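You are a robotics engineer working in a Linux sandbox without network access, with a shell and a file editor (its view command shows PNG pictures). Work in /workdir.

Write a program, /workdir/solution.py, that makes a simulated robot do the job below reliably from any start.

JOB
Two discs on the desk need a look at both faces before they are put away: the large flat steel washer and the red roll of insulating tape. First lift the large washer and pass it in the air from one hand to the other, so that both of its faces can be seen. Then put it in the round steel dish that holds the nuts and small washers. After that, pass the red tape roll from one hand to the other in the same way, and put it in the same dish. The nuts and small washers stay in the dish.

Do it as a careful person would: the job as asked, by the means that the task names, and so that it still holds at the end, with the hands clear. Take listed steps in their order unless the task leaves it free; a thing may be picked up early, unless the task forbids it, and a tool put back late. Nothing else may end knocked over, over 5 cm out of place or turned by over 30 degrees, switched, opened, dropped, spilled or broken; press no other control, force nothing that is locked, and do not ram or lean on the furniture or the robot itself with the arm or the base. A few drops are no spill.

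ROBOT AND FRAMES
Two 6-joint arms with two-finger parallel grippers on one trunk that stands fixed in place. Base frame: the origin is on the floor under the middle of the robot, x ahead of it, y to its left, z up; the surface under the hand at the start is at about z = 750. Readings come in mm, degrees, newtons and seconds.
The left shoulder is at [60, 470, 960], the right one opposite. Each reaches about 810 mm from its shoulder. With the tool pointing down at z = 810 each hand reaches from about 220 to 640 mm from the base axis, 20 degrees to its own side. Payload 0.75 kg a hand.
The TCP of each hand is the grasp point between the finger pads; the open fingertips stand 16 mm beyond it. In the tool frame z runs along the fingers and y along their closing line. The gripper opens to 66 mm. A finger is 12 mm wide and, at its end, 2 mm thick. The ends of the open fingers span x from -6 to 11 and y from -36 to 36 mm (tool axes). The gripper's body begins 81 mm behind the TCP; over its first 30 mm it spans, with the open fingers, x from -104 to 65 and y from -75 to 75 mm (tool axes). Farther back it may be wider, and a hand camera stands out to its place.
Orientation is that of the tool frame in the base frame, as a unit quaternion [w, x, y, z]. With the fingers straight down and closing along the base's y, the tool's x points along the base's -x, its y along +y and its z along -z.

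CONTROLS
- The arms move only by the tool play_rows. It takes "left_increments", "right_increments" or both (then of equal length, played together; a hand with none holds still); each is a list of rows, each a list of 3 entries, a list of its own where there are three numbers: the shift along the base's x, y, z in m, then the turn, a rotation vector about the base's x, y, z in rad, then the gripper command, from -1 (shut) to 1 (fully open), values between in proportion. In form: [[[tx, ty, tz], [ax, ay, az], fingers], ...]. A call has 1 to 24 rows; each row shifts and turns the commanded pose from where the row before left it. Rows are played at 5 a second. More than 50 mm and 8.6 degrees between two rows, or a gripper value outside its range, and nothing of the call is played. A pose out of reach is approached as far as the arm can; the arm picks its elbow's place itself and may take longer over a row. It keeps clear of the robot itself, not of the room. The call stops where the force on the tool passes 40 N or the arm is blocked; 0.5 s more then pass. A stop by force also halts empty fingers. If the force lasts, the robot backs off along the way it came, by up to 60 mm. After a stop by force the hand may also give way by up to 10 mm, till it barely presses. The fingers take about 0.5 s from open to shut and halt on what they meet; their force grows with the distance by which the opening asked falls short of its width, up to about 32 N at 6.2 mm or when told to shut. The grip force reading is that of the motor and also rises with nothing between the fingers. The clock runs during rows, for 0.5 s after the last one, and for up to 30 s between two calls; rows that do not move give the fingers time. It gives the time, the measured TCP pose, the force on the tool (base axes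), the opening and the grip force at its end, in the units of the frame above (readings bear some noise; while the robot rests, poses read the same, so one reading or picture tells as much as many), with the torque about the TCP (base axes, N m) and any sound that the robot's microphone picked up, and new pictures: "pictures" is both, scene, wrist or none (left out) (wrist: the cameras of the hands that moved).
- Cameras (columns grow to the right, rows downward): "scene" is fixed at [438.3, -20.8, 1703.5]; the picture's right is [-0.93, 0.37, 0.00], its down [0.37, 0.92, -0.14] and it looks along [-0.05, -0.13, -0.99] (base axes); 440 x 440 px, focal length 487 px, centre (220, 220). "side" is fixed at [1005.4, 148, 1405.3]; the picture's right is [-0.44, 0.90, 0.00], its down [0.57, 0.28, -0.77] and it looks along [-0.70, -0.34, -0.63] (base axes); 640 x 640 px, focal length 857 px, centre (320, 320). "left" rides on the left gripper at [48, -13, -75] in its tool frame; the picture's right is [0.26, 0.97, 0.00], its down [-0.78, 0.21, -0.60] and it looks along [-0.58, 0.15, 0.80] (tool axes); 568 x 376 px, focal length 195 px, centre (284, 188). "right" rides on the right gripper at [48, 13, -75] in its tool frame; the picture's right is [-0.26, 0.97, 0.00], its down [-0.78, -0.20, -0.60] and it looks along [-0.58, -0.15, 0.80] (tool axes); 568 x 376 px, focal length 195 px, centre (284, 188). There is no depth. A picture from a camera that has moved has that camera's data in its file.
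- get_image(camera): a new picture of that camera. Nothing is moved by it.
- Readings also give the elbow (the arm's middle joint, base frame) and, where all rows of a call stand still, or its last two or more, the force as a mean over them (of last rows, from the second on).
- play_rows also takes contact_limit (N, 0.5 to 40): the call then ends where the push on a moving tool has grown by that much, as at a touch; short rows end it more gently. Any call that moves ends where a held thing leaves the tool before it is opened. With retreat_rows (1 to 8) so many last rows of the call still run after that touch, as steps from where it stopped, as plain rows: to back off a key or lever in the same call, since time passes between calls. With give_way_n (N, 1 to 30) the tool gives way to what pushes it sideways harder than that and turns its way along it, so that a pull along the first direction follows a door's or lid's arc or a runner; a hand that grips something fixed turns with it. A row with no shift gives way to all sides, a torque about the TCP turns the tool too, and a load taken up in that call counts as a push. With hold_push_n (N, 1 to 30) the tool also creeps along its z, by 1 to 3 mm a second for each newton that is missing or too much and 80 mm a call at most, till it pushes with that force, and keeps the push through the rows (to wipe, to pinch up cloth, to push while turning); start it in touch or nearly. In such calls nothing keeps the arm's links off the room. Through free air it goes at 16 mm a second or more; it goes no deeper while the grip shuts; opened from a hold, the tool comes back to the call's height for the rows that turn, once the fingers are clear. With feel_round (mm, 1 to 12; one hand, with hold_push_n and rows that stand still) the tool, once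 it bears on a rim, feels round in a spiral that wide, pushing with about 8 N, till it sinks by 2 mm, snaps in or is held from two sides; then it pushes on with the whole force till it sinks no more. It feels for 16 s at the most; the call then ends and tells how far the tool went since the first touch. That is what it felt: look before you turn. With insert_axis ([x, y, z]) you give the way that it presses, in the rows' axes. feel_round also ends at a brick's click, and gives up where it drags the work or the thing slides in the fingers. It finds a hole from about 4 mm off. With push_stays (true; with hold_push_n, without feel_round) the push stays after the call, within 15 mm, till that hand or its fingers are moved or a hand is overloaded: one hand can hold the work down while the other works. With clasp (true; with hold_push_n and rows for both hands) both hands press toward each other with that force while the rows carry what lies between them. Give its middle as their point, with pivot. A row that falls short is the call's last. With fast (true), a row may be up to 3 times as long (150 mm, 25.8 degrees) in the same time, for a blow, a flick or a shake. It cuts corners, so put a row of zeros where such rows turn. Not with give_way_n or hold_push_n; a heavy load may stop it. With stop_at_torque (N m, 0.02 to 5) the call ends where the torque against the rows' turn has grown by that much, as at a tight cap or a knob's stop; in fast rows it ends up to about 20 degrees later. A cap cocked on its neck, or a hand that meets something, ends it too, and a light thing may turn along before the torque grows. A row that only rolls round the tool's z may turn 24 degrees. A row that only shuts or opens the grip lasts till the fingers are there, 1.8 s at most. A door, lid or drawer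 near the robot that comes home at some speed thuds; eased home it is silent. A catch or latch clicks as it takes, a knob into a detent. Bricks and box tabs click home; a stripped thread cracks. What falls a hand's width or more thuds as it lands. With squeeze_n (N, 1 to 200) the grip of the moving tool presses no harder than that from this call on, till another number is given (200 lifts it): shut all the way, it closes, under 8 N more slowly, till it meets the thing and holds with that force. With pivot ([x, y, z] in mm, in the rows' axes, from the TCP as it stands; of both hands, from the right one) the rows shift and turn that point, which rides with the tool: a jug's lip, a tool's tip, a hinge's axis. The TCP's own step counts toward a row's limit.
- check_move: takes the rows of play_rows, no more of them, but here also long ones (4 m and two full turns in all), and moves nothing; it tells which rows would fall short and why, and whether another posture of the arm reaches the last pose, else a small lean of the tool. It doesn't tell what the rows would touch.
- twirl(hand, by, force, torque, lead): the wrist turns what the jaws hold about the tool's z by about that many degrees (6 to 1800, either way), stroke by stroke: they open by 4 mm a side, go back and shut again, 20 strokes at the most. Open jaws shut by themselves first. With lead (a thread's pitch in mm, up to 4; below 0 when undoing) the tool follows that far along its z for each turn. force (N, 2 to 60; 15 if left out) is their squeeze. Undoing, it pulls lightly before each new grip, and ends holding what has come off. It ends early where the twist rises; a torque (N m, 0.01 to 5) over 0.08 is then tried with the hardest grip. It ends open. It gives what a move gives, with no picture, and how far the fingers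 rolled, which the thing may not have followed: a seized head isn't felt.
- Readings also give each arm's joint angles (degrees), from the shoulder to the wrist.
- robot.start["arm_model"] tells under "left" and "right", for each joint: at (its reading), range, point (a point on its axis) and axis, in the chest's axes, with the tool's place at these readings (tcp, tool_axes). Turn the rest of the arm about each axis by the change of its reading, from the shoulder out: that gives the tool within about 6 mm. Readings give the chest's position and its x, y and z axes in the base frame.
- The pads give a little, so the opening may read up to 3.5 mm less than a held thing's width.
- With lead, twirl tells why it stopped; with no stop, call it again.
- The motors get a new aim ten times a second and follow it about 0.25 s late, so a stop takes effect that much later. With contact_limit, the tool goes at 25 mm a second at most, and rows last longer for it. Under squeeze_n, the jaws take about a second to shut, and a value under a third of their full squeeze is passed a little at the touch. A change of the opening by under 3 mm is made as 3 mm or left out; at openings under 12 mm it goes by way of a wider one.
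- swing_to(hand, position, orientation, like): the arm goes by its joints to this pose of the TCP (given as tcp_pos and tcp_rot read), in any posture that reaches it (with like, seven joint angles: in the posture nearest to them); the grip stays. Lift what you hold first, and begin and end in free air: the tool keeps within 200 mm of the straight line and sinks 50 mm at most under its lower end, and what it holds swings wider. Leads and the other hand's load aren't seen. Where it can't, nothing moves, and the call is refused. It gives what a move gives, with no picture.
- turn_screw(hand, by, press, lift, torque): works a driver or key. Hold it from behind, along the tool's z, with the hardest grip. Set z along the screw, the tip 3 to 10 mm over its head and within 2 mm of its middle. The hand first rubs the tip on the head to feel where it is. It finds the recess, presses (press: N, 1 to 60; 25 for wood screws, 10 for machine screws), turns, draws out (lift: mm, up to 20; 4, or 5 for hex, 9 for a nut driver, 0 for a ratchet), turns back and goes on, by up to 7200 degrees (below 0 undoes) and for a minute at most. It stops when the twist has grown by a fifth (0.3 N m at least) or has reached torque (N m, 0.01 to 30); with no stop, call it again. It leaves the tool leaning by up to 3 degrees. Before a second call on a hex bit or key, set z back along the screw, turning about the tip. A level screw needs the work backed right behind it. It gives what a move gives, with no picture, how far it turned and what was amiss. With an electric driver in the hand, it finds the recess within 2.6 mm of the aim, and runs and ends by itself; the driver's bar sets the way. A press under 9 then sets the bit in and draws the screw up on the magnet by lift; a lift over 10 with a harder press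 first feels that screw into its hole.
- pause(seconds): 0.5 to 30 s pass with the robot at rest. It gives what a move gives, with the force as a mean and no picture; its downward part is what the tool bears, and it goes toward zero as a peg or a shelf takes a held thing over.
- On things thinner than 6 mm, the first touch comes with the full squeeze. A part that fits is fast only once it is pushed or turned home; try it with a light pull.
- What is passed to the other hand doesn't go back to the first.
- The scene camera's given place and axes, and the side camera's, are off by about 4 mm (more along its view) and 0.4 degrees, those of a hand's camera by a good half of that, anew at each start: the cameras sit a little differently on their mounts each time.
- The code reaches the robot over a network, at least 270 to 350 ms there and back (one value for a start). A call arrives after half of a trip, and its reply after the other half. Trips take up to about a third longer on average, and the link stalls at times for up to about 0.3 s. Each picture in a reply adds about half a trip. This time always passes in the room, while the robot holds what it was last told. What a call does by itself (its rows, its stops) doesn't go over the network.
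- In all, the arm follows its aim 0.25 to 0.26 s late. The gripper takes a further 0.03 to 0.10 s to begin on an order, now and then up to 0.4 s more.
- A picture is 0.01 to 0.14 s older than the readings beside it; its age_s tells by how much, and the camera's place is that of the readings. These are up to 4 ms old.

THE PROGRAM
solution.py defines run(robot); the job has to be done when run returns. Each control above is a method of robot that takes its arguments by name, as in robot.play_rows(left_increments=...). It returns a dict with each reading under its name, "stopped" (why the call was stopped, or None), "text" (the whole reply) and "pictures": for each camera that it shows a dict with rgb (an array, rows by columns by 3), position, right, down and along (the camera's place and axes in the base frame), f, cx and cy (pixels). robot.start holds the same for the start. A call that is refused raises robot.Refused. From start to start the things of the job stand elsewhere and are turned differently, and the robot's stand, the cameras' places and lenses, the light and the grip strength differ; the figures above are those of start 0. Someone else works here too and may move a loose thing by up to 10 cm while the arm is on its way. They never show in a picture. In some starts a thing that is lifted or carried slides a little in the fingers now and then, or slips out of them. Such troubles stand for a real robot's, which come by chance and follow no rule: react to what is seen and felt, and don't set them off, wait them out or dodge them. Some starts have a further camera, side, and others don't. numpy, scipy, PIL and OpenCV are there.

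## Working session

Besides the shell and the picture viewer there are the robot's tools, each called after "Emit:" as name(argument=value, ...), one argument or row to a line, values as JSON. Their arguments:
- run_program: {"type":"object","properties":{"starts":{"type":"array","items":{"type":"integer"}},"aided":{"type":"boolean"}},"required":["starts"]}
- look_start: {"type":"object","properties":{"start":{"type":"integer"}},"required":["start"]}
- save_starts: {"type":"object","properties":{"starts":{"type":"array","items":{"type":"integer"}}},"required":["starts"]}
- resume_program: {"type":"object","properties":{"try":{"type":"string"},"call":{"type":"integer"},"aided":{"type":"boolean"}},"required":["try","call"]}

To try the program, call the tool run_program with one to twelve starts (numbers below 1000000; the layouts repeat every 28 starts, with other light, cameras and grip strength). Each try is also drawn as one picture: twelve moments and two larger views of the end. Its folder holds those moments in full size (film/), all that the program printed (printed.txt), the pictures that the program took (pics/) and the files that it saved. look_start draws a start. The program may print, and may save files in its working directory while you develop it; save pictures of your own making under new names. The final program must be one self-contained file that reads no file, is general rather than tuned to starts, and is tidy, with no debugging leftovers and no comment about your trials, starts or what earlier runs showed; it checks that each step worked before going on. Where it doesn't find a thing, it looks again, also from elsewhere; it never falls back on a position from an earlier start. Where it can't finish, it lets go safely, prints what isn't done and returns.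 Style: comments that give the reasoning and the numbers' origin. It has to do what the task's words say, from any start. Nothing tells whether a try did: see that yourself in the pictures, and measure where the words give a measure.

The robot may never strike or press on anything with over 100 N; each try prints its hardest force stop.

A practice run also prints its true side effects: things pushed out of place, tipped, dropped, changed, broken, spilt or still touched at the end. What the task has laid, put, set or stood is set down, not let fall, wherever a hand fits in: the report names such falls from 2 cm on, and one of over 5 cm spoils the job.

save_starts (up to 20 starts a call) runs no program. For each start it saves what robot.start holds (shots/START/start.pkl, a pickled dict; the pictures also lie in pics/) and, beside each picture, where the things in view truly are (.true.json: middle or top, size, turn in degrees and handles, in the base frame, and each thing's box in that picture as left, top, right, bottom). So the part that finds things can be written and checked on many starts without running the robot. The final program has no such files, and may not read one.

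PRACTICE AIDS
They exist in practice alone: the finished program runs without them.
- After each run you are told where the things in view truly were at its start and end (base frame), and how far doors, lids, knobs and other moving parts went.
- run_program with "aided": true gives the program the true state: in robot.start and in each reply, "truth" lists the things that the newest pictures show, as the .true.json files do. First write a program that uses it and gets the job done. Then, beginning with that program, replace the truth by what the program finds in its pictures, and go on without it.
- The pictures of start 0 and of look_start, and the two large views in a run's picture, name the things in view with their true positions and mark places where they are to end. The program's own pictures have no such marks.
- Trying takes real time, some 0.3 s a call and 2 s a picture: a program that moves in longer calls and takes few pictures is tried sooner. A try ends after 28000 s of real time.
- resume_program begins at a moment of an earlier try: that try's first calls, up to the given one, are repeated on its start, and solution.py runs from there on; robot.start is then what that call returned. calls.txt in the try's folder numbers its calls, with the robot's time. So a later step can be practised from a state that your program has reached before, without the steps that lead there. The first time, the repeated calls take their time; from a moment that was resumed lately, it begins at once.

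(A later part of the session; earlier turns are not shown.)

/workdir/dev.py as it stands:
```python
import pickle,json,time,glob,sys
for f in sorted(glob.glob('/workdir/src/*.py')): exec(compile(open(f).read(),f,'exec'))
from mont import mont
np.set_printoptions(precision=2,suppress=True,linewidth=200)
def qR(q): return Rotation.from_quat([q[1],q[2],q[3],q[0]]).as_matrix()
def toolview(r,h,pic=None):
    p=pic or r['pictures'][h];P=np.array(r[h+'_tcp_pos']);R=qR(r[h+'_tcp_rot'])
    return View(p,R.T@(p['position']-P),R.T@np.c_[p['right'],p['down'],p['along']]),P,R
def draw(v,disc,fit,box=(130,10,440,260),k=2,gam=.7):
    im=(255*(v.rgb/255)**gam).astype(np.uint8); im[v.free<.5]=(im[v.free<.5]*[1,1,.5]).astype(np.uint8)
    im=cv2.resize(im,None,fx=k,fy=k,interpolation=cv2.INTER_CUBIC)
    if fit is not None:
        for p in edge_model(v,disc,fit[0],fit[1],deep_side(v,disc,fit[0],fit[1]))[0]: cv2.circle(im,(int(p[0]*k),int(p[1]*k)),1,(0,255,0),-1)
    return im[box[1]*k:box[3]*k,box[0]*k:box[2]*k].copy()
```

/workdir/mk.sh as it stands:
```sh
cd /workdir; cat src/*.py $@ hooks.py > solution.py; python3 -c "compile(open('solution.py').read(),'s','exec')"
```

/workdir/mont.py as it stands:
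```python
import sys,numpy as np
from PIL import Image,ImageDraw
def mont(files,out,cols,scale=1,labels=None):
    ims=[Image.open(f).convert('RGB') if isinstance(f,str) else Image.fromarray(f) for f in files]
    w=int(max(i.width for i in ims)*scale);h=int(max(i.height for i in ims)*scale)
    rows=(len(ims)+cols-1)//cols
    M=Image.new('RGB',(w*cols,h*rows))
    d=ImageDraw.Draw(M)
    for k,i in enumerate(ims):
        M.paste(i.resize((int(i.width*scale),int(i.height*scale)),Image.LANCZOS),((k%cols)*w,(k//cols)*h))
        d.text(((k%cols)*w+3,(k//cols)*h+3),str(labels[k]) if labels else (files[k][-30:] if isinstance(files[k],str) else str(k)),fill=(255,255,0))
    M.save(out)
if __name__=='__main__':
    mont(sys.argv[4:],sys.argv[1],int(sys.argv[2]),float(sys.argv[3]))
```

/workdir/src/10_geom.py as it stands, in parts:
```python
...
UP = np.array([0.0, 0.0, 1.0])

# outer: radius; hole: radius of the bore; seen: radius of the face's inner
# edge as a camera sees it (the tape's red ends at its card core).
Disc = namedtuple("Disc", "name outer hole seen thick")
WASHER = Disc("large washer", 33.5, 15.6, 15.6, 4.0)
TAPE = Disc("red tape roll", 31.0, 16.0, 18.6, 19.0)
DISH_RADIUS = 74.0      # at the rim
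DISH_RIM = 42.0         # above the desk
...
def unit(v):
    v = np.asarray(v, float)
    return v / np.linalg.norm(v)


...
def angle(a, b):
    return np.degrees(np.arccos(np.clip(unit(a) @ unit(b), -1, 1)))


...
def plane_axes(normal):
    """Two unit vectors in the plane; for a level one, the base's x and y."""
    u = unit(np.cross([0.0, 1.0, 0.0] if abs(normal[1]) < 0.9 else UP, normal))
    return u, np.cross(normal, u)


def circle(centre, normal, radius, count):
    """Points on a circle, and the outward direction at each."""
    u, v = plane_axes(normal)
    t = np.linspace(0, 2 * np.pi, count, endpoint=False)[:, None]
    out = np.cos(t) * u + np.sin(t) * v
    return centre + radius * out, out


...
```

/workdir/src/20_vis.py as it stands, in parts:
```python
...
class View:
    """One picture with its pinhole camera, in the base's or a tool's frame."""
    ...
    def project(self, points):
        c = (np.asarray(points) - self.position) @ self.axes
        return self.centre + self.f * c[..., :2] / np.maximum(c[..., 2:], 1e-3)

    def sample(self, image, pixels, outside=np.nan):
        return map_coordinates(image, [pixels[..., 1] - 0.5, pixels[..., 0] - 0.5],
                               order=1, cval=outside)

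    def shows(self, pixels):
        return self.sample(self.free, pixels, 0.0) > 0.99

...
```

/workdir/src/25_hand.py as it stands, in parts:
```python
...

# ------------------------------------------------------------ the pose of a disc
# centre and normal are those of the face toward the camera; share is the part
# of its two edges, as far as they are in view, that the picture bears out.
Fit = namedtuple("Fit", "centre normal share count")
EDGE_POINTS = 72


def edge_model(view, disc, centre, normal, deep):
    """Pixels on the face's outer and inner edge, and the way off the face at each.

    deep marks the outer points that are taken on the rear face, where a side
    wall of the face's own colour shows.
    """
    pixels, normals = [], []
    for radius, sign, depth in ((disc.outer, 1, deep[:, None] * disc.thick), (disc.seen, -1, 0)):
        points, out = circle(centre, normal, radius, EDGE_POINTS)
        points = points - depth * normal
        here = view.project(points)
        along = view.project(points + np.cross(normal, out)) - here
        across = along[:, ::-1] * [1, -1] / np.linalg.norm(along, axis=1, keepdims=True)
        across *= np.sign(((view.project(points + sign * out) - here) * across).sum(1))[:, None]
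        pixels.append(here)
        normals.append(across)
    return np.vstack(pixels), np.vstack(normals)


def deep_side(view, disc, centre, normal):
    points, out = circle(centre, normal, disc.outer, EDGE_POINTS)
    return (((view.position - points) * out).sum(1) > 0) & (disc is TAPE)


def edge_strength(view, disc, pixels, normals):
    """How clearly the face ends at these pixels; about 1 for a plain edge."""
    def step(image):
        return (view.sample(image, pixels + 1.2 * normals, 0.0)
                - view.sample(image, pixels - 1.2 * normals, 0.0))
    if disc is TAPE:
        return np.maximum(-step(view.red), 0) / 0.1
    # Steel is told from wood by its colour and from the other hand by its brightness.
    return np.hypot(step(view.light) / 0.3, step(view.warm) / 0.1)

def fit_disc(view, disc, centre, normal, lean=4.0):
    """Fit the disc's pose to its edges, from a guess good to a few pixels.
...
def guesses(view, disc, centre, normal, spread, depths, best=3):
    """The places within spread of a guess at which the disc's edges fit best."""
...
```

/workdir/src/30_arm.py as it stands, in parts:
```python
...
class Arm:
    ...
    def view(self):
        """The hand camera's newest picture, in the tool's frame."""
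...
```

```bash
cd /workdir; cat > showloc.py <<'E'
exec(open('/workdir/dev.py').read())
def load(e):
    v=View(e['pic'],e['pos'],e['axes']);v.free=e['free'].astype(np.float32)
    return v,(WASHER if 'washer' in e['disc'][0] else TAPE)
if __name__=='__main__':
    L=pickle.load(open(sys.argv[1]+'/loc.pkl','rb'));idx=[int(a) for a in sys.argv[2:]] or range(len(L));ims=[]
    for i in idx:
        v,d=load(L[i]);k=2 if len(idx)<7 else 1
        ims.append(draw(v,d,L[i]['fit'],(130,20,440,250),k))
    mont(ims,'v/a.png',3 if len(idx)<7 else 5,1,list(idx))
E
cat runs/005_start17/dbg.txt; python3 showloc.py runs/005_start17; python3 mont.py v/b.png 2 1 $(ls runs/005_start17/pics/*side.png | tail -1) $(ls runs/005_start17/pics/*right.png | tail -1)
```

```text
  loc 0 washer guess [  0.1  20.1 106.3] [0.3 1.1] fit [  2.7  22.3 108.4] [ 1.9 -0.8] 0.94 136
c [444.5 122.7 751.4] [-1.5 -1.9 57.2]
  mv l t11 [448.   98.1 797.4] err [-1.1  1.9  0.4] [0.  0.2 0. ] F [5.6, -3.5, 5.7] w 34.0 q [45. 48. 66. -2. 67. 46.]
  loc 1 washer guess [ 2.3 22.6 46.4] [0.2 0. ] fit [ 1.3 24.4 45.9] [0.4 0.3] 0.98 116
c [445.4 124.6 752. ] [-1.7 -1.8 57.2]
  mv l t13 [448.9 100.  775. ] err [-2.1 -0.4 -1.3] [-0.1  0.1 -0.2] F [3.8, -5.6, 5.7] w 34.0 q [45. 50. 67. -3. 64. 46.]
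  loc 2 washer guess [ 1.5 25.  21.7] [ 0.1 -0.1] fit [ 1.3 25.7 22. ] [0.9 0.4] 0.99 106
c [445.4 125.4 751.8] [-2.1 -1.5 57.2]
  mv l t14 [448.9 100.8 774.8] err [-1.1 -0.  -2.4] [0.3 0.2 0. ] F [11.7, -11.3, -4.8] w 34.0 q [45. 50. 67. -3. 63. 46.]
  loc 3 washer guess [ 2.3 24.4 20.8] [0.2 0.3] fit [ 2.4 24.5 20.4] [0.4 0.5] 0.96 104
c [445.4 125.4 752.2] [-2.2 -1.4 57.2]
  mv l t16 [448.9 100.9 759.2] err [0.4 0.2 7.6] [-0.3 -0.4 -0. ] F [-6.4, 4.9, 10.4] w 33.8 q [44. 50. 68. -3. 61. 46.]
  loc 4 washer guess [ 3.5 24.6 12. ] [-0. -0.] fit [ 3.8 24.3 14.4] [-0.4 -0.1] 0.96 102
  fingers l 0 -> 18.6 gf 29.2 moved [-0.5 -1.3 -0.3] F [-6.1, 4.5, 9.9]
  loc 5 washer guess [ 3.5 24.6 12. ] [-0. -0.] fit [ 2.7 23.7 13.6] [-1.4 -0.9] 0.97 75
  mv l t20 [448.8  99.8 806.5] err [ 1.  -0.4 -9. ] [ 0.3  0.3 -0.1] F [9.7, -10.6, -9.2] w 18.6 q [44. 48. 66. -3. 65. 46.]
  loc 6 washer guess [ 3.5 24.6 12. ] [-0. -0.] fit [ 2.8 23.9 13.8] [-0.6 -0.4] 1.0 79
  mv l t22 [449.8  99.4 907.5] err [ 2.6 -1.6 -1.6] [0.3 0.3 0.1] F [-1.9, 1.8, -9.8] w 18.6 q [44. 41. 57. -2. 82. 45.]
tilt 10.040934503915262
  loc 7 washer guess [ 2.8 23.9 13.8] [-0.6 -0.4] fit [ 2.8 25.7 14.9] [-0.1  2.2] 0.79 65
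  loc 8 washer guess [16.  32.7 98.3] [-5.6 -1.4] fit [ 12.4  31.2 101.3] [-7.7  3.2] 0.75 108
c [425.4  -5.1 954.1] [  4.  -56.8   6.4]
  mv r t33 [430.8 -53.5 934.8] err [-2.7  0.3 -2.4] [ 0.2 -0.4  0.4] F [-12.7, -8.1, 6.0] w 36.0 q [ 31.  35. 102. 110.  64. -50.]
  loc 9 washer guess [ 2.9 26.8 45.5] [-4.7  0.2] fit [ 2.9 28.8 49.1] [-5.1 -3.5] 0.82 96
c [425.4  -1.3 955.7] [  4.2 -57.    4.5]
  mv r t35 [429.3 -26.2 933.1] err [ 2.   1.7 -1.9] [-0.4  0.2 -0.5] F [-11.7, -7.5, 6.1] w 36.0 q [ 34.  38.  98. 113.  62. -50.]
  loc 10 washer guess [ 6.4 26.4 20.9] [-5.5 -0.4] fit None
```

View /workdir/v/a.png

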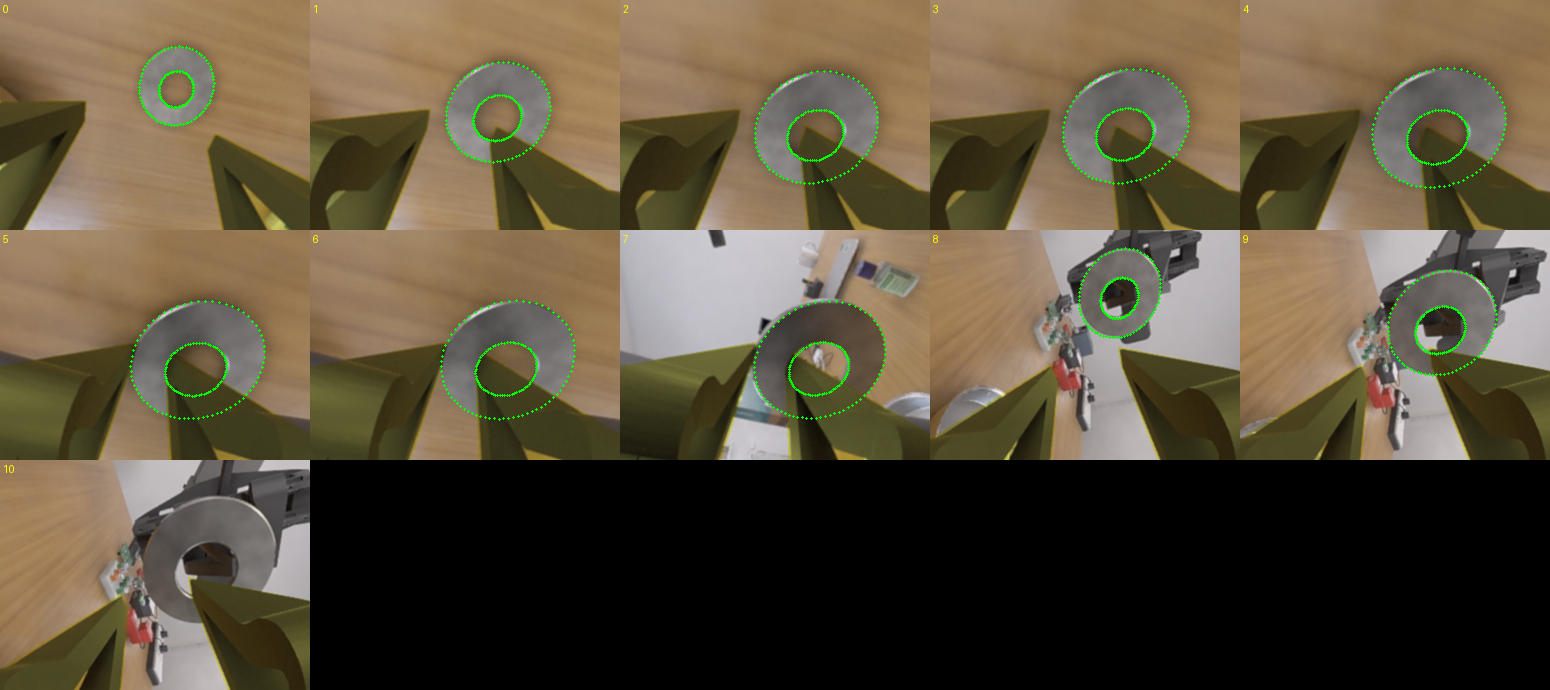

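View /workdir/v/b.png

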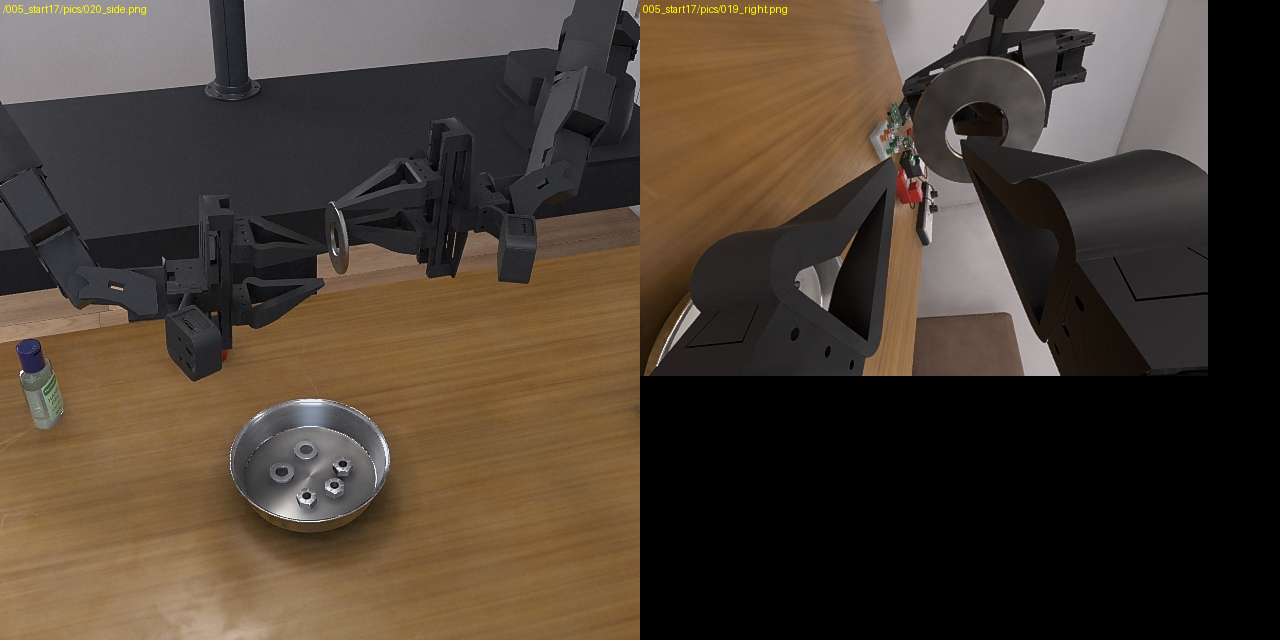

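```bash
cd /workdir; cat > t.py <<'E'
from showloc import *
L=pickle.load(open('runs/005_start17/loc.pkl','rb'));ims=[]
for i in(10,9,7):
    e=L[i];v,d=load(e)
    for p in guesses(v,d,e['c'],e['n'],10,np.arange(-2,3)*4):
        f=fit_disc(v,d,p,e['n']);print(i,p,f.centre,np.degrees(f.normal),f.share,f.count);ims.append(draw(v,d,f,(230,40,420,230),3))
mont(ims[:2]+ims[3:4]+ims[6:7],'v/a.png',2,1.2)
E
python3 t.py
```

```text
10 [ 6.4  27.5  20.86] [ 6.55 27.12 21.72] [ -4.89  -2.88 -57.01] 0.5945945945945946 66
10 [ 6.98 22.55 24.3 ] [ 6.54 27.14 21.73] [ -4.9   -2.7  -57.02] 0.5945945945945946 66
10 [16.25 25.25 13.01] [13.12 26.95 16.59] [  0.07   1.01 -57.29] 0.30434782608695654 35
9 [ 3.34 29.4  49.01] [ 2.86 28.81 49.07] [ -5.06  -3.51 -56.96] 0.8205128205128205 96
9 [ 3.61 23.9  38.22] [ 3.41 28.32 46.5 ] [ -3.64   0.26 -57.18] 0.7711864406779662 91
9 [ 8.81 24.86 44.96] [ 2.86 28.81 49.05] [ -5.21  -3.56 -56.95] 0.8034188034188035 94
7 [ 3.2  24.61 13.8 ] [ 2.83 25.7  14.81] [ -0.1    2.4  -57.25] 0.8192771084337349 68
7 [ 1.1  19.91  7.02] [ 3.71 22.48  4.7 ] [  2.21  10.24 -56.33] 0.5753424657534246 42
7 [-0.05 21.83 20.68] [ 2.82 25.7  14.82] [  0.     2.38 -57.25] 0.8072289156626506 67
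```

View /workdir/v/a.png

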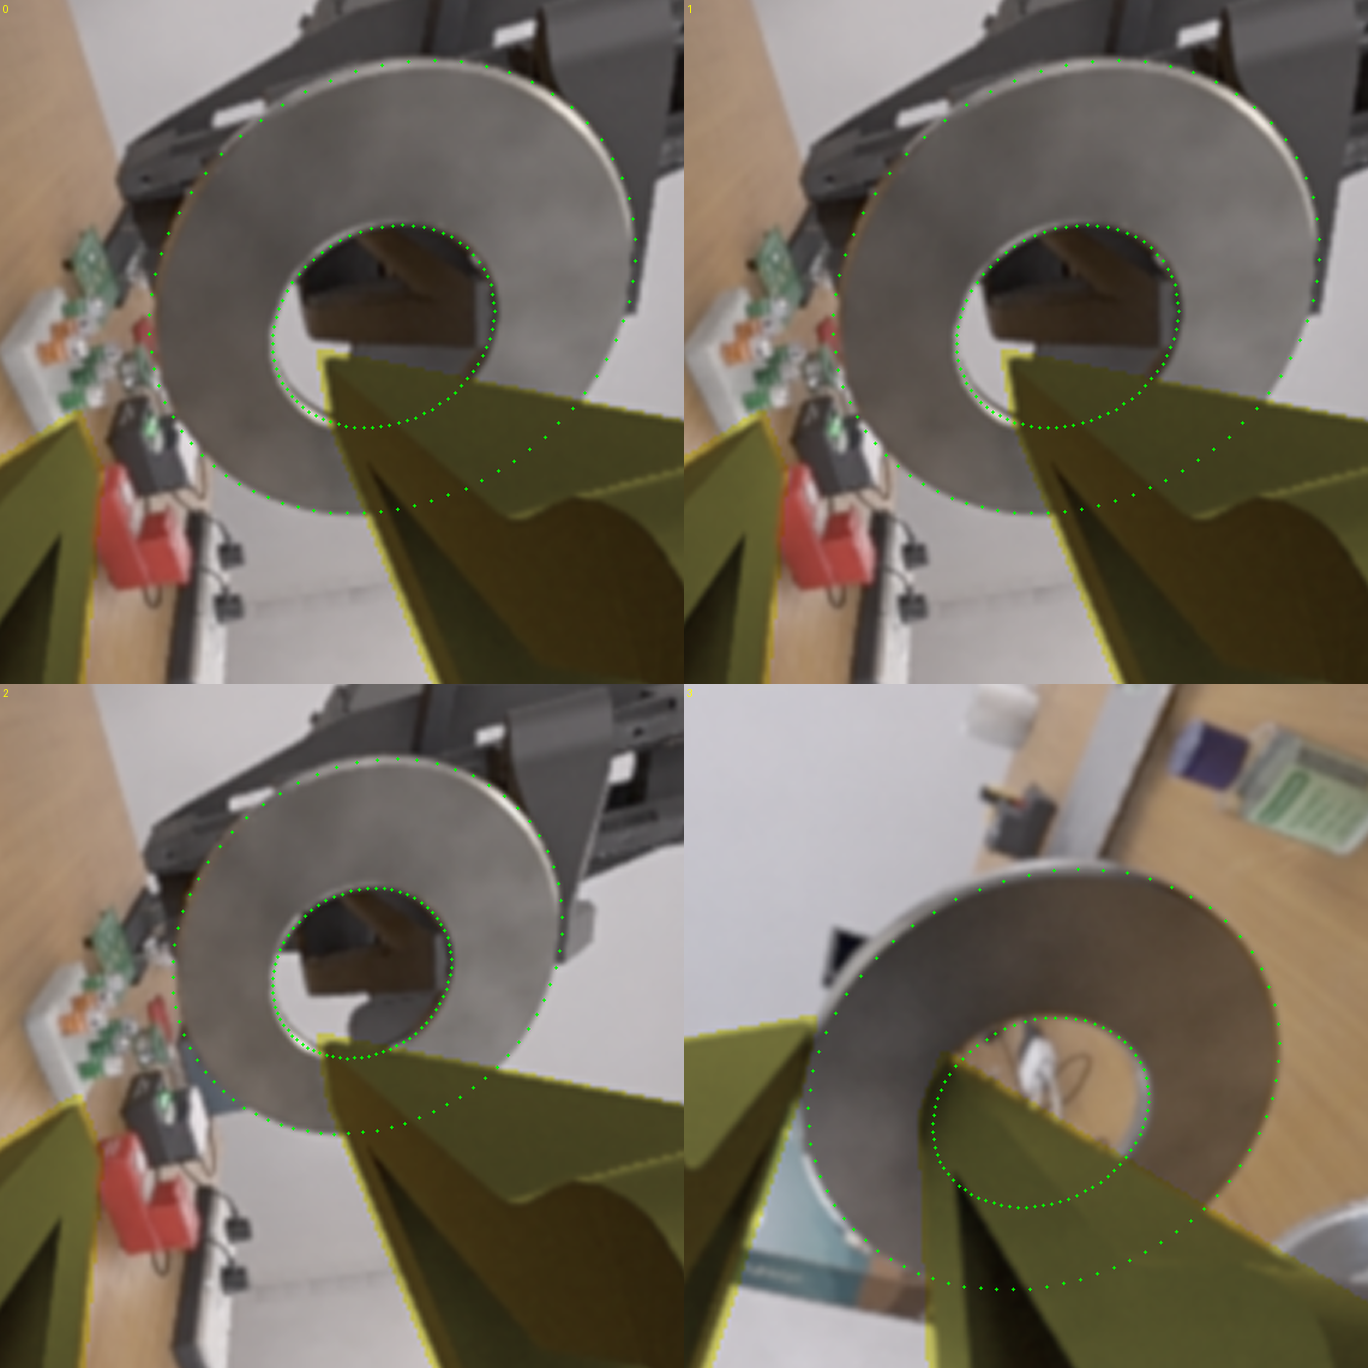

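```bash
cd /workdir; python3 - <<'E'
s=open('src/25_hand.py').read()
i=s.index('# ------------------------------------------------------------ the pose of a disc')
s=s[:i]+'''# ------------------------------------------------------------ the pose of a disc
# centre and normal are those of the face toward the camera; share is the part
# of the disc's outline, as far as it is in view, that the picture bears out.
Fit = namedtuple("Fit", "centre normal share count")
RAYS = 72       # points on each of the two circles


def wall_shows(view, disc, centre, normal):
    """For each point of the outer, then the inner circle: is the side wall in view?"""
    out = circle(centre, normal, 1.0, RAYS)[1]
    sideways = out @ (view.position - centre)
    return np.concatenate([sideways > disc.outer, sideways < disc.hole])


def edge_points(disc, centre, normal, walls):
    """The edges that a disc shows (edges x points x 3), and the way off its face."""
    out = circle(centre, normal, 1.0, RAYS)[1]
    away, outer = np.vstack([out, -out]), np.repeat([True, False], RAYS)
    if disc is TAPE:    # where the red ends: the side wall is red too, the core is not
        edges = [(np.where(outer, disc.outer, CORE), np.where(outer & walls, disc.thick, 0.0))]
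    else:               # the end of the flat face, and the outline beyond chamfer and wall
        radius = np.where(outer, disc.outer, disc.hole)
        edges = [(radius - np.where(outer, CHAMFER, -CHAMFER), np.zeros(2 * RAYS)),
                 (radius, np.where(walls, disc.thick - CHAMFER, CHAMFER))]
    return np.array([centre + r[:, None] * np.vstack([out, out]) - d[:, None] * normal
                     for r, d in edges]), away


def edge_pixels(view, disc, centre, normal, walls):
    points, away = edge_points(disc, centre, normal, walls)
    pixels = view.project(points)
    along = view.project(points[0] + np.cross(normal, away)) - pixels[0]
    across = along[:, ::-1] * [1, -1] / np.linalg.norm(along, axis=1, keepdims=True)
    across *= np.sign(((view.project(points[0] + away) - pixels[0]) * across).sum(1))[:, None]
    return pixels, across


def edge_strength(view, disc, pixels, across, span):
    """How clearly the face ends at these pixels; about 1 for a plain edge."""
    def step(image):
        return (view.sample(image, pixels + span * across, 0.0)
                - view.sample(image, pixels - span * across, 0.0))
    if disc is TAPE:
        return np.maximum(-step(view.red), 0) / 0.1
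    # Steel is told from wood by its colour and from the other hand by its brightness.
    return np.hypot(step(view.light) / 0.3, step(view.warm) / 0.1)


def fit_disc(view, disc, centre, normal, lean):
    """Fit the disc's pose to its edges, from a guess good to a few pixels.

    lean is how many degrees the guessed normal may be off.
    """
    u, v = plane_axes(normal)
    state = np.array([*centre, 0.0, 0.0])

    def pose(x):
        return x[:3], unit(normal + np.radians(x[3]) * u + np.radians(x[4]) * v)

    for reach in (7.0, 5.0, 3.5, 2.5, 2.0):
        walls = wall_shows(view, disc, *pose(state))
        pixels, across = edge_pixels(view, disc, *pose(state), walls)
        middle = pixels.mean(0)
        steps = np.arange(-reach - 2, reach + 2.01, 0.25)
        line = middle[:, None] + steps[:, None] * across[:, None]
        strength = edge_strength(view, disc, line, across[:, None], 1.0)
        peak = np.zeros(strength.shape, bool)
        peak[:, 1:-1] = (strength[:, 1:-1] > strength[:, :-2]) & (strength[:, 1:-1] >= strength[:, 2:])
        peak &= strength > np.maximum(0.4 * strength.max(1, keepdims=True), 0.25)
        peak &= view.shows(line + 1.5 * across[:, None]) & view.shows(line - 1.5 * across[:, None])
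        # Each edge takes the nearest peak; a peak that two edges want goes to the nearer.
        expected = ((pixels - middle) * across).sum(2)
        gaps = np.where(peak, abs(steps - expected[..., None]), np.inf)
        found, gap = steps[gaps.argmin(2)], gaps.min(2)
        in_view = view.shows(middle + 2 * across) & view.shows(middle - 2 * across)
        used = in_view & (gap < reach) & ((found != found[::-1]) | (gap <= gap[::-1]))
        if used.any(0).sum() < 25:
            return Fit(*pose(state), 0.0, 0)

        def misses(x):
            model = view.project(edge_points(disc, *pose(x), walls)[0])
            return found - ((model - middle) * across).sum(2)

        state = least_squares(lambda x: np.concatenate([misses(x)[used], x[3:] / lean]),
                              state, loss="cauchy", f_scale=reach / 4, max_nfev=30).x
    count = int((used & (abs(misses(state)) < 1.0)).any(0).sum())
    return Fit(*pose(state), count / in_view.sum(), count)


def guesses(view, disc, centre, normal, spread):
    """The three places within spread of a guess at which the disc's edges fit best."""
    ray = unit(centre - view.position)
    two_pixels = 2.0 * np.linalg.norm(centre - view.position) / view.f
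    side = np.arange(-spread, spread + 0.01, two_pixels)
    u, v = plane_axes(normal)
    lateral = (side[:, None, None] * u + side[None, :, None] * v).reshape(-1, 3)
    places, scores = [], []
    for depth in np.arange(-2, 3) * min(spread / 2.5, 7.0):
        middle = centre + depth * ray
        walls = wall_shows(view, disc, middle, normal)
        across = edge_pixels(view, disc, middle, normal, walls)[1][::2]
        points = edge_points(disc, middle, normal, walls)[0].mean(0)[::2]
        pixels = view.project(points + lateral[:, None])
        seen = view.shows(pixels + 2 * across) & view.shows(pixels - 2 * across)
        strength = np.minimum(edge_strength(view, disc, pixels, across, 1.8), 1.0) * seen
        places.append(middle + lateral)
        scores.append(strength.sum(1) / (seen.sum(1) + 15))
    places, scores = np.vstack(places), np.concatenate(scores)
    for _ in range(3):
        place = places[scores.argmax()]
        yield place
        scores[np.linalg.norm(np.cross(places - place, ray), axis=1) < 5] = -1


def locate(view, disc, centre, normal, spread, lean=4.0):
    """The disc's pose if it is within about spread of the guess, else None."""
    best = None
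    for place in guesses(view, disc, centre, normal, spread):
        fit = fit_disc(view, disc, place, normal, lean)
        if fit.share > 0.62 and fit.count > 40 and angle(fit.normal, normal) < 3 * lean + 3:
            if best is None or fit.share > best.share:
                best = fit
            if fit.share > 0.9:
                break
    return best
'''
open('src/25_hand.py','w').write(s)
s=open('src/10_geom.py').read()
s=s.replace('''# outer: radius; hole: radius of the bore; seen: radius of the face's inner
# edge as a camera sees it (the tape's red ends at its card core).
Disc = namedtuple("Disc", "name outer hole seen thick")
WASHER = Disc("large washer", 33.5, 15.6, 15.6, 4.0)
TAPE = Disc("red tape roll", 31.0, 16.0, 18.6, 19.0)
''','''Disc = namedtuple("Disc", "name outer hole thick")      # two radii and the thickness
WASHER = Disc("large washer", 33.5, 15.5, 4.0)
TAPE = Disc("red tape roll", 31.0, 16.0, 19.0)
CHAMFER = 0.6           # of the washer's edges
CORE = 18.6             # outer radius of the tape's card core
''')
open('src/10_geom.py','w').write(s)
s=open('dev.py').read()
s=s.replace("edge_model(v,disc,fit[0],fit[1],deep_side(v,disc,fit[0],fit[1]))[0]","edge_pixels(v,disc,fit[0],fit[1],wall_shows(v,disc,fit[0],fit[1]))[0].reshape(-1,2)").replace(",1,(0,255,0),-1)",",k//3,(0,255,0),-1)")
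open('dev.py','w').write(s)
E
cat > t.py <<'E'
from showloc import *
L=pickle.load(open('runs/005_start17/loc.pkl','rb'));ims=[]
for i,e in enumerate(L):
    v,d=load(e)
    o=[]
    for p in guesses(v,d,e['c'],e['n'],10):
        f=fit_disc(v,d,p,e['n'],4);o+=[f.centre.round(1),np.degrees(f.normal)[:2].round(1),round(float(f.share),2)]
    print(i,*o)
E
python3 t.py; bash mk.sh e1.py
```

```text
0 [  2.9  22.1 105.7] [ 1.3 -0.2] 1.0 [  3.   22.4 106.6] [ 1.6 -0.1] 0.99 [  2.7  22.3 106. ] [0.9 0.6] 1.0
1 [ 1.3 24.6 44.3] [0.4 1.6] 0.91 [ 1.4 24.8 45.1] [1.  1.6] 0.95 [ 1.2 24.6 45. ] [-0.5  1.1] 0.89
2 [ 1.2 25.9 21.1] [0.2 0.9] 0.93 [ 1.5 26.  20.8] [0.3 1.9] 0.93 [ 1.2 25.9 21. ] [0.3 1.1] 0.93
3 [ 2.2 24.7 19.5] [-0.1  1.1] 0.94 [ 2.5 24.8 19.1] [-0.2  2. ] 0.88 [ 2.2 24.7 19.4] [-0.   1.1] 0.94
4 [ 3.7 24.5 13. ] [-1.4  1.2] 0.93 [ 3.9 24.7 13.3] [-0.9  1.4] 0.91 [ 3.5 24.5 13.6] [-1.1  0.5] 0.92
5 [ 3.1 23.2 12.6] [-0.4 -1.7] 0.73 [ 2.9 24.3 12.3] [-1.5  1.5] 0.88 [ 2.9 24.2 12.2] [-1.7  1.5] 0.9
6 [ 2.7 24.5 12.9] [-1.1  0.9] 0.95 [ 2.8 24.5 12.8] [-0.9  1. ] 0.96 [ 2.8 23.2 12.6] [-2.2 -1.1] 0.81
7 [ 3.1 24.6 13.7] [-0.8  0.7] 0.99 [ 2.9 25.  12.3] [1.3 4.2] 0.73 [ 3.5 24.5 13.1] [-1.6  2.1] 0.99
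8 [ 12.3  31.4 101. ] [-9.  -3.5] 0.92 [15.8 27.4 96.6] [ -4.  -18.7] 0.61 [ 12.1  31.4 102.8] [-7.3 -0.9] 0.97
9 [ 2.9 28.6 48.7] [-4.9 -3.2] 0.97 [ 5.  24.6 34.4] [-8.9  4.6] 0.52 [ 8.  23.9 41.4] [ -5.  -13.2] 0.49
10 [ 6.4 27.1 21.6] [-4.5 -3. ] 0.98 [ 6.9 26.1 20.6] [-7.6  1.3] 0.73 [11.  27.1 22.8] [8.6 2.8] 0.41
```

Emit:
run_program(
  starts=[17],
  aided=true,
)

```text
start 17: the program crashed; ended at 76 s after 33 calls; force stops 0; side effects: none; picture: runs/006_start17/film.png
truly, at the start (base frame, mm): large steel washer middle [447.0, 129.0, 752.0], turned 13.0 degrees; steel parts dish middle [532.0, -50.0, 771.0], turned -54.0 degrees; insulating tape middle [316.0, -128.0, 759.0], turned 27.0 degrees; blue press top middle [381.0, -296.0, 850.0], turned to 0.0 degrees (shut 0.0, open 20.0); gel bottle cap middle [381.0, -296.0, 836.0], turned 154.0 degrees; hand gel bottle middle [381.0, -296.0, 794.0], turned 154.0 degrees; rechargeable battery middle [537.0, 329.0, 778.0], turned 95.0 degrees; nut middle [533.0, -18.0, 768.0], turned -44.0 degrees; washer middle [502.0, -47.0, 765.0], turned -54.0 degrees; washer middle [524.0, -76.0, 765.0], turned -54.0 degrees; rechargeable battery middle [573.0, 329.0, 778.0], turned -16.0 degrees; rechargeable battery middle [537.0, 365.0, 778.0], turned 58.0 degrees; nut middle [556.0, -32.0, 768.0], turned -14.0 degrees; rechargeable battery middle [573.0, 365.0, 778.0], turned -53.0 degrees; nut middle [562.0, -60.0, 768.0], turned -54.0 degrees; battery rack middle [555.0, 365.0, 761.0], turned -90.0 degrees
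truly, at the end (base frame, mm): large steel washer middle [526.0, -66.0, 771.0], turned 27.0 degrees; steel parts dish middle [532.0, -50.0, 771.0], turned -54.0 degrees; insulating tape middle [316.0, -128.0, 759.0], turned 27.0 degrees; blue press top middle [381.0, -296.0, 850.0], turned to 0.0 degrees (shut 0.0, open 20.0); gel bottle cap middle [381.0, -296.0, 836.0], turned 154.0 degrees; hand gel bottle middle [381.0, -296.0, 794.0], turned 154.0 degrees; washer middle [502.0, -47.0, 765.0], turned -54.0 degrees; washer middle [524.0, -76.0, 765.0], turned -54.0 degrees; nut middle [533.0, -18.0, 768.0], turned -44.0 degrees; nut middle [562.0, -60.0, 768.0], turned -54.0 degrees; nut middle [556.0, -32.0, 768.0], turned -14.0 degrees; rechargeable battery middle [537.0, 401.0, 778.0], turned 21.0 degrees; rechargeable battery middle [537.0, 365.0, 778.0], turned 58.0 degrees; rechargeable battery middle [573.0, 401.0, 778.0], turned -90.0 degrees; rechargeable battery middle [537.0, 329.0, 778.0], turned 95.0 degrees; rechargeable battery middle [573.0, 365.0, 778.0], turned -53.0 degrees
truly, parts that move: blue press top turns from 0 (shut) to 20 (open) degrees: 0 at the start, 0 to 0 on the way, 0 at the end; parts scale tare button slides from 0 (shut) to 2 (open) mm: -0 at the start, -0 to -0 on the way, -0 at the end
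Traceback (most recent call last):
  File "solution.py", line 621, in run
    try: _run(robot)
         ~~~~^^^^^^^
  File "solution.py", line 577, in run
    f=pick(g,disc,c[disc],gs,DOWN)
  File "solution.py", line 533, in pick
    nw=unit(R@f.normal+(nw if k else 0));F=least_turn(nw,UP);c=p+F@R@f.centre;dbg('c',c,np.degrees(nw))
              ^^^^^^^^
AttributeError: 'NoneType' object has no attribute 'normal'
```

```bash
cd /workdir; tail -n +18 runs/006_start17/dbg.txt | cut -c1-150; python3 showloc.py runs/006_start17 $(seq 11 16); python3 mont.py v/b.png 4 0.7 $(ls runs/006_start17/pics/*side.png | tail -2) $(ls runs/006_start17/pics/*right.png | tail -8 | head -6)
```

```text
  mv l t22 [448.6 101.1 906.3] err [ 4.4 -3.5  1.1] [0.1 0.  0. ] F [-3.0, 1.8, -10.7] w 18.4 q [44. 42. 56. -2. 83. 44.]
tilt 10.040934503915262
  loc 7 washer guess [ 2.9 24.2 12.3] [-0.5  0.3] fit [ 3.5 24.4 12.8] [-1.6  1.3] 0.98 79
  loc 8 washer guess [17.3 31.1 95.8] [-5.6 -1.3] fit [ 12.9  28.2 100.2] [-8.7 -1.3] 0.93 134
c [425.8  -2.7 954.7] [  3.1 -57.2   1.2]
  mv r t33 [430.4 -49.3 931.2] err [-4.2 -1.3 -4. ] [ 0.1  0.6 -0.2] F [-11.3, -8.4, 4.8] w 36.0 q [ 32.  37. 103. 116.  68. -55.]
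  loc 9 washer guess [ 2.4 28.4 47.3] [-5.2  0.1] fit [ 2.6 29.7 48.8] [-6.5  0.2] 0.97 116
c [425.6  -1.2 955.9] [  3.8 -57.2   1.2]
  mv r t35 [429.2 -24.8 931.9] err [ 1.   1.1 -1.1] [0.1 0.3 0.2] F [-11.2, -9.0, 5.0] w 36.0 q [ 34.  39.  98. 116.  66. -52.]
  loc 10 washer guess [ 5.1 25.5 21.9] [-4.8  0.1] fit [ 5.1 26.5 22.4] [-4.6  0. ] 0.94 103
c [425.6  -0.7 956.9] [  3.7 -57.2   1.2]
  mv r t37 [429.2 -24.2 932.9] err [ 0.3 -0.5 -4.2] [-0.6 -0.  -0.2] F [14.4, 7.2, -9.4] w 36.0 q [ 34.  39.  98. 116.  65. -53.]
  loc 11 washer guess [ 4.5 28.9 23. ] [-5.2 -0.6] fit [ 4.7 29.5 23.1] [-5.2 -0.6] 0.96 104
c [425.4  -0.6 957.4] [  3.7 -57.2   1.2]
  mv r t38 [427.9  -7.2 933.1] err [-0.8  0.1  3.2] [ 0.2 -0.3  0.1] F [-11.5, -9.8, 5.2] w 36.0 q [ 36.  40.  96. 118.  64. -52.]
  loc 12 washer guess [ 2.6 24.5  6. ] [-5. -0.] fit [ 1.6 21.8  6.6] [-3.8 -0.1] 0.93 99
  fingers r 0 -> 18.6 gf 29.4 moved [ 1.2  0.5 -0.6] F [-11.2, -10.4, 4.6]
giver w 18.6
  loc 13 washer guess [ 2.6 24.5  6. ] [-5. -0.] fit [ 2.4 23.5  6. ] [-4.8  0.2] 0.95 78
  fingers l 32 -> 31.6 gf 0.0 moved [-0.3  0.1 -0.3] F [1.6, -1.8, -1.4]
taker w 18.6
  mv l t46 [423.1  81.8 984.3] err [-0.8 -1.5  4.4] [-0.7  0.6 -0.1] F [14.4, -9.6, -7.9] w 31.6 q [ 28.  28. 108. 113.  70. -47.]
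  loc 14 washer guess [ 2.6 24.5  6. ] [-5. -0.] fit [ 2.3 23.7  6.5] [-3.4  0.2] 0.98 79
  loc 15 washer guess [ 2.3 23.7  6.5] [-3.4  0.2] fit [ 2.6 23.8  6.4] [-3.8  0.7] 0.96 78
  mv r t57 [539.5 -80.9 860.8] err [-0.4 -1.4 -6.2] [-0.4  0.3 -0.3] F [30.2, 22.9, 0.2] w 18.6 q [39. 57. 37.  0. 76. -2.]
  mv r t59 [539.5 -80.9 820.8] err [-3.6 -0.2  1.5] [0.2 0.1 0.2] F [9.5, 7.2, 2.9] w 18.6 q [39. 57. 43.  1. 70. -3.]
  mv r t61 [539.5 -80.9 781.4] err [3.8 1.  7.8] [ 0.5 -0.7  0.1] F [-9.0, -7.0, 3.2] w 18.6 q [39. 61. 42.  0. 66. -3.]
  fingers r 30 -> 29.6 gf 0.1 moved [-0.1  0.  -0.6] F [-23.4, -18.2, 2.7]
  mv r t65 [539.3 -83.4 818.1] err [-1.7 -2.3 -8.4] [-1.1  0.8  0. ] F [24.2, 19.8, -5.6] w 29.6 q [39. 58. 44.  0. 69. -3.]
  mv r t67 [537.6 -85.7 889.7] err [ 5.7  4.2 10.6] [ 1.  -1.2 -0.3] F [-9.4, -8.3, -6.3] w 29.6 q [39. 56. 30.  0. 83. -2.]
  loc 16 e roll guess [  2.4 -17.5 108.1] [ 0.1 -1.4] fit None
```

View /workdir/v/a.png

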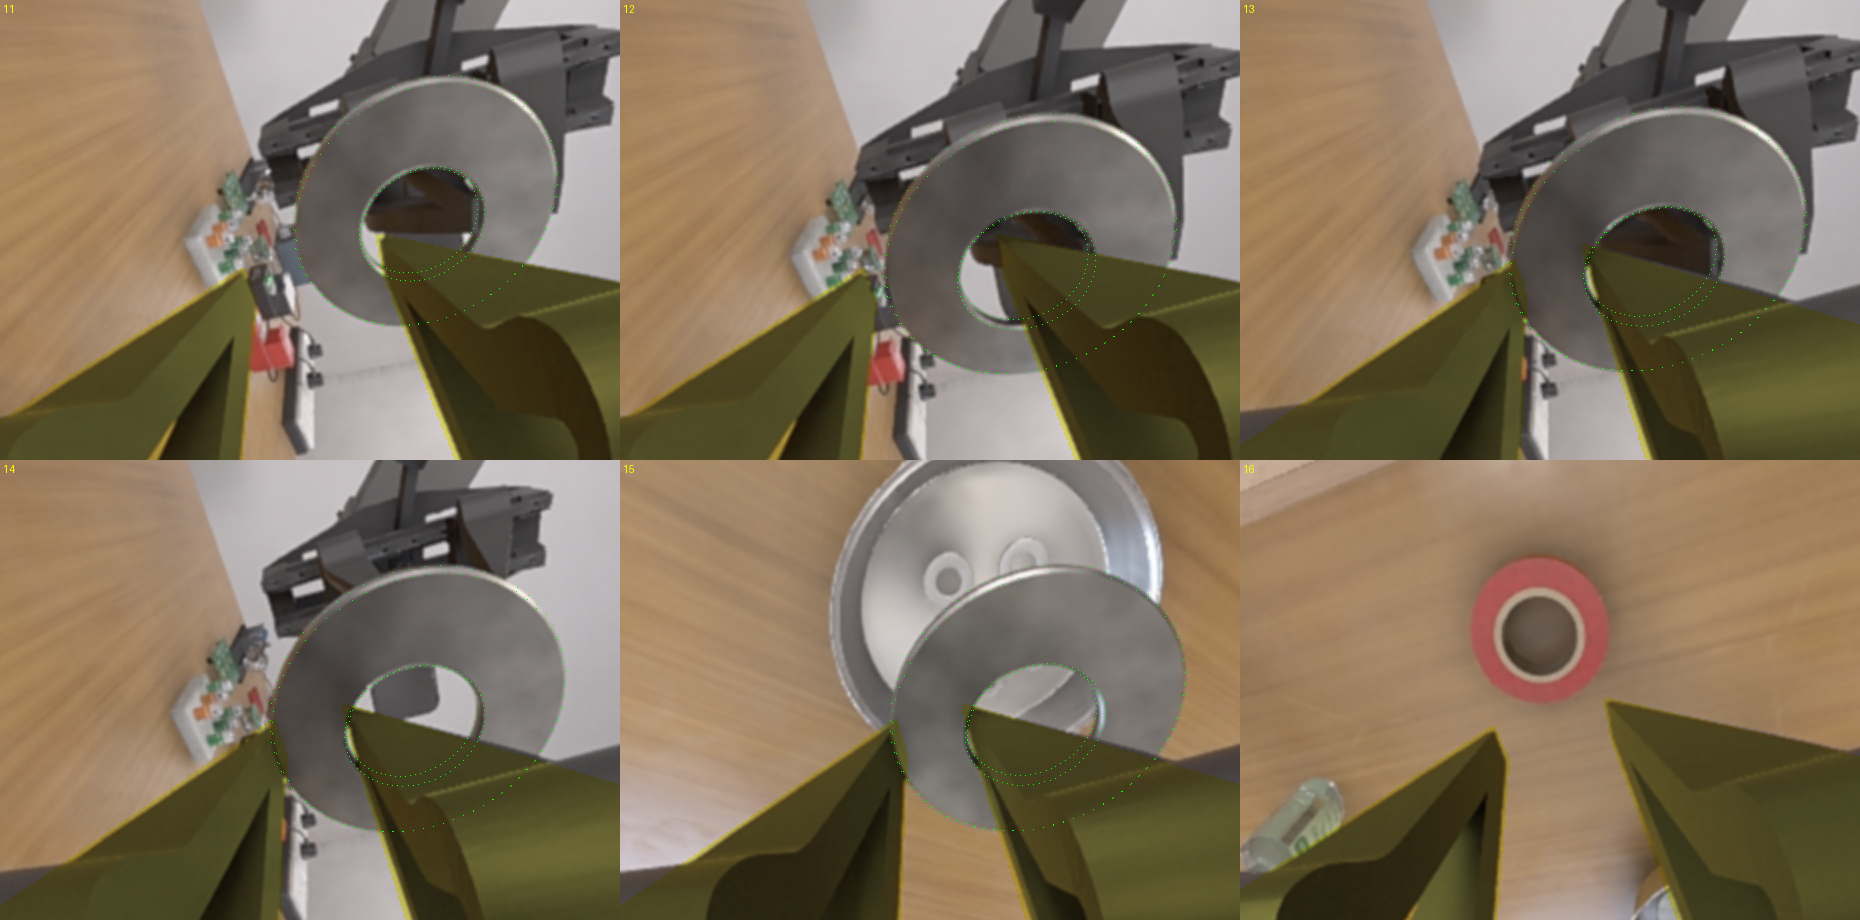

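View /workdir/v/b.png

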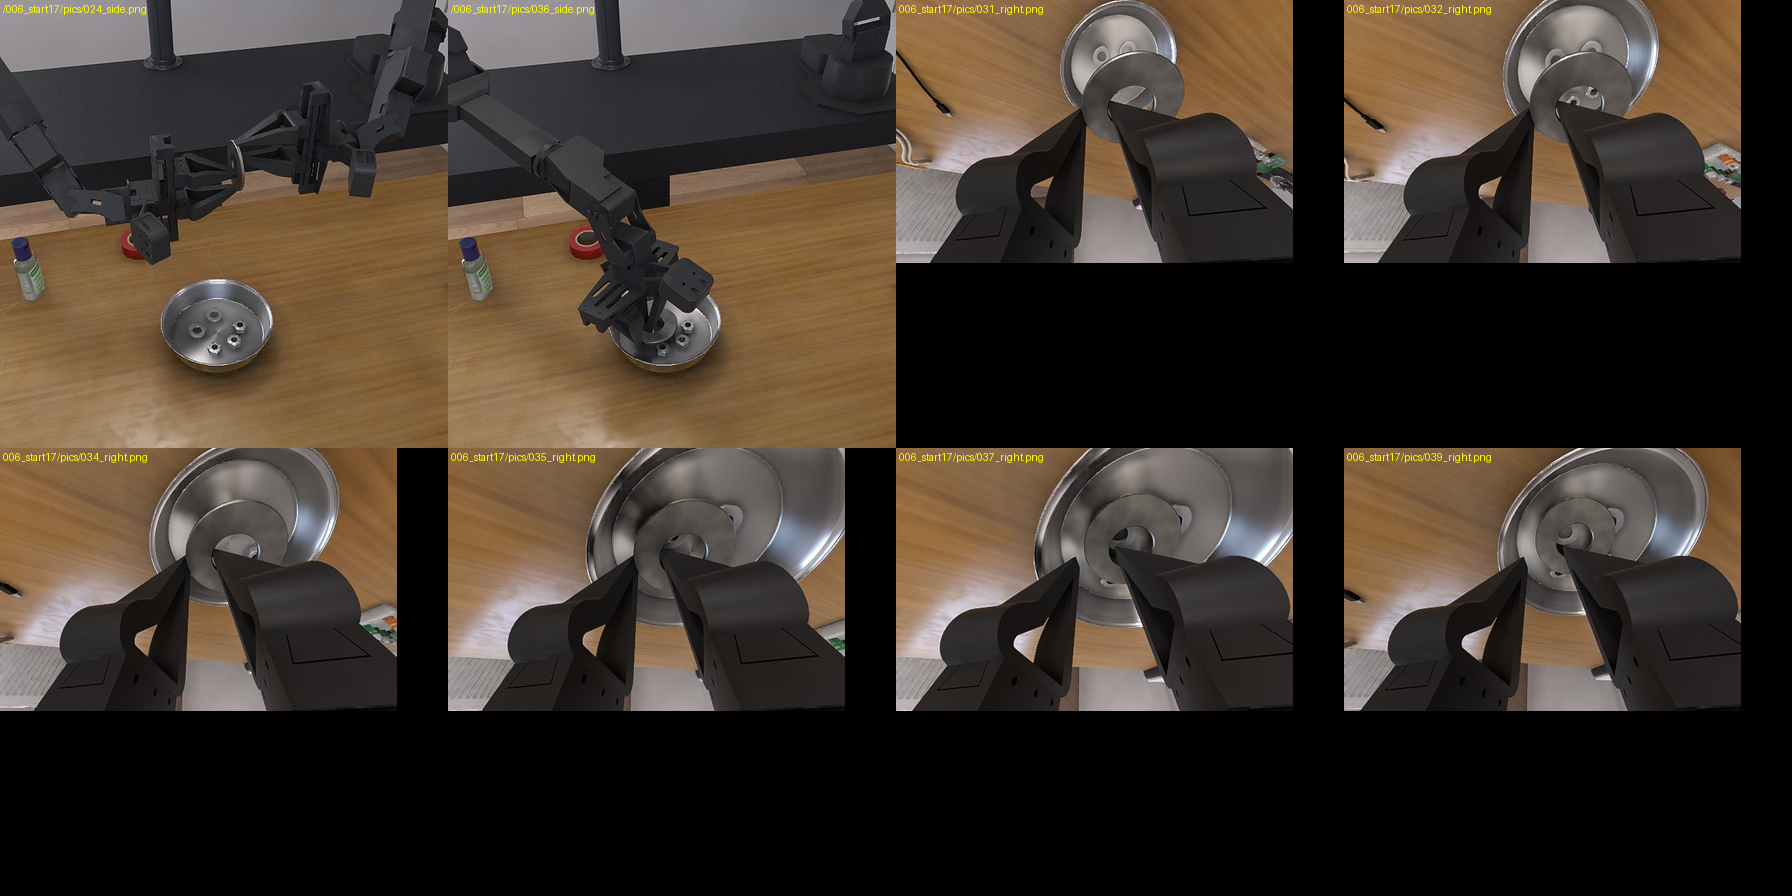

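```bash
cd /workdir; cat > t.py <<'E'
import showloc
from showloc import *
L=pickle.load(open('runs/006_start17/loc.pkl','rb'))
items=[(load(L[16])[0],L[16]['c'],L[16]['n'],None,None)]
for i in range(40):
    s=pickle.load(open(f'shots/{i}/start.pkl','rb'))
    T=[t for c in('scene','side','right') for t in json.load(open(f'shots/{i}/pics/000_{c}.true.json'))['things'] if t['name']=='insulating tape'][0]
    v=View(s['pictures']['side']); items.append((v,np.array([*T['centre'][:2],769.]),UP,None,None))
v,c,n=items[0][:3]
for core in(19.5,20,20.3,20.6,21):
    showloc.CORE=core
    f=locate(v,TAPE,c,n,25);print(core,f and (f.centre,np.degrees(f.normal),f.share))
    if core==20.3: g=f
# radial profiles on the face plane
for r in np.arange(15,34,.5):
    px=v.project(circle(g.centre,g.normal,r,72)[0]);print(r,np.median(v.sample(v.red,px)).round(2),np.median(v.sample(v.light,px)).round(2),end=' | ')
E
python3 t.py
```

```text
19.5 (array([  5.25,  -4.86, 107.3 ]), array([  4.5 ,  -0.04, -57.12]), np.float64(0.7083333333333334))
20 (array([  4.92,  -5.05, 106.92]), array([  3.11,  -0.72, -57.21]), np.float64(0.9513888888888888))
20.3 (array([  4.69,  -5.18, 106.93]), array([  2.07,  -1.03, -57.25]), np.float64(1.0))
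20.6 (array([  4.37,  -5.32, 107.72]), array([  1.22,  -1.67, -57.26]), np.float64(1.0))
21 (array([  3.95,  -5.46, 108.76]), array([  0.06,  -2.01, -57.26]), np.float64(1.0))
15.0 0.09 4.98 | 15.5 0.09 4.99 | 16.0 0.09 5.07 | 16.5 0.07 5.28 | 17.0 0.06 5.56 | 17.5 0.05 5.81 | 18.0 0.05 5.95 | 18.5 0.06 6.0 | 19.0 0.07 6.0 | 19.5 0.1 5.96 | 20.0 0.14 5.86 | 20.5 0.19 5.74 | 21.0 0.25 5.63 | 21.5 0.3 5.58 | 22.0 0.32 5.57 | 22.5 0.33 5.58 | 23.0 0.33 5.59 | 23.5 0.33 5.59 | 24.0 0.33 5.59 | 24.5 0.33 5.59 | 25.0 0.33 5.59 | 25.5 0.33 5.59 | 26.0 0.33 5.59 | 26.5 0.33 5.59 | 27.0 0.32 5.59 | 27.5 0.32 5.59 | 28.0 0.32 5.59 | 28.5 0.32 5.6 | 29.0 0.31 5.6 | 29.5 0.3 5.59 | 30.0 0.28 5.59 | 30.5 0.24 5.57 | 31.0 0.2 5.57 | 31.5 0.17 5.57 | 32.0 0.14 5.56 | 32.5 0.12 5.56 | 33.0 0.11 5.57 | 33.5 0.1 5.58 | 
```

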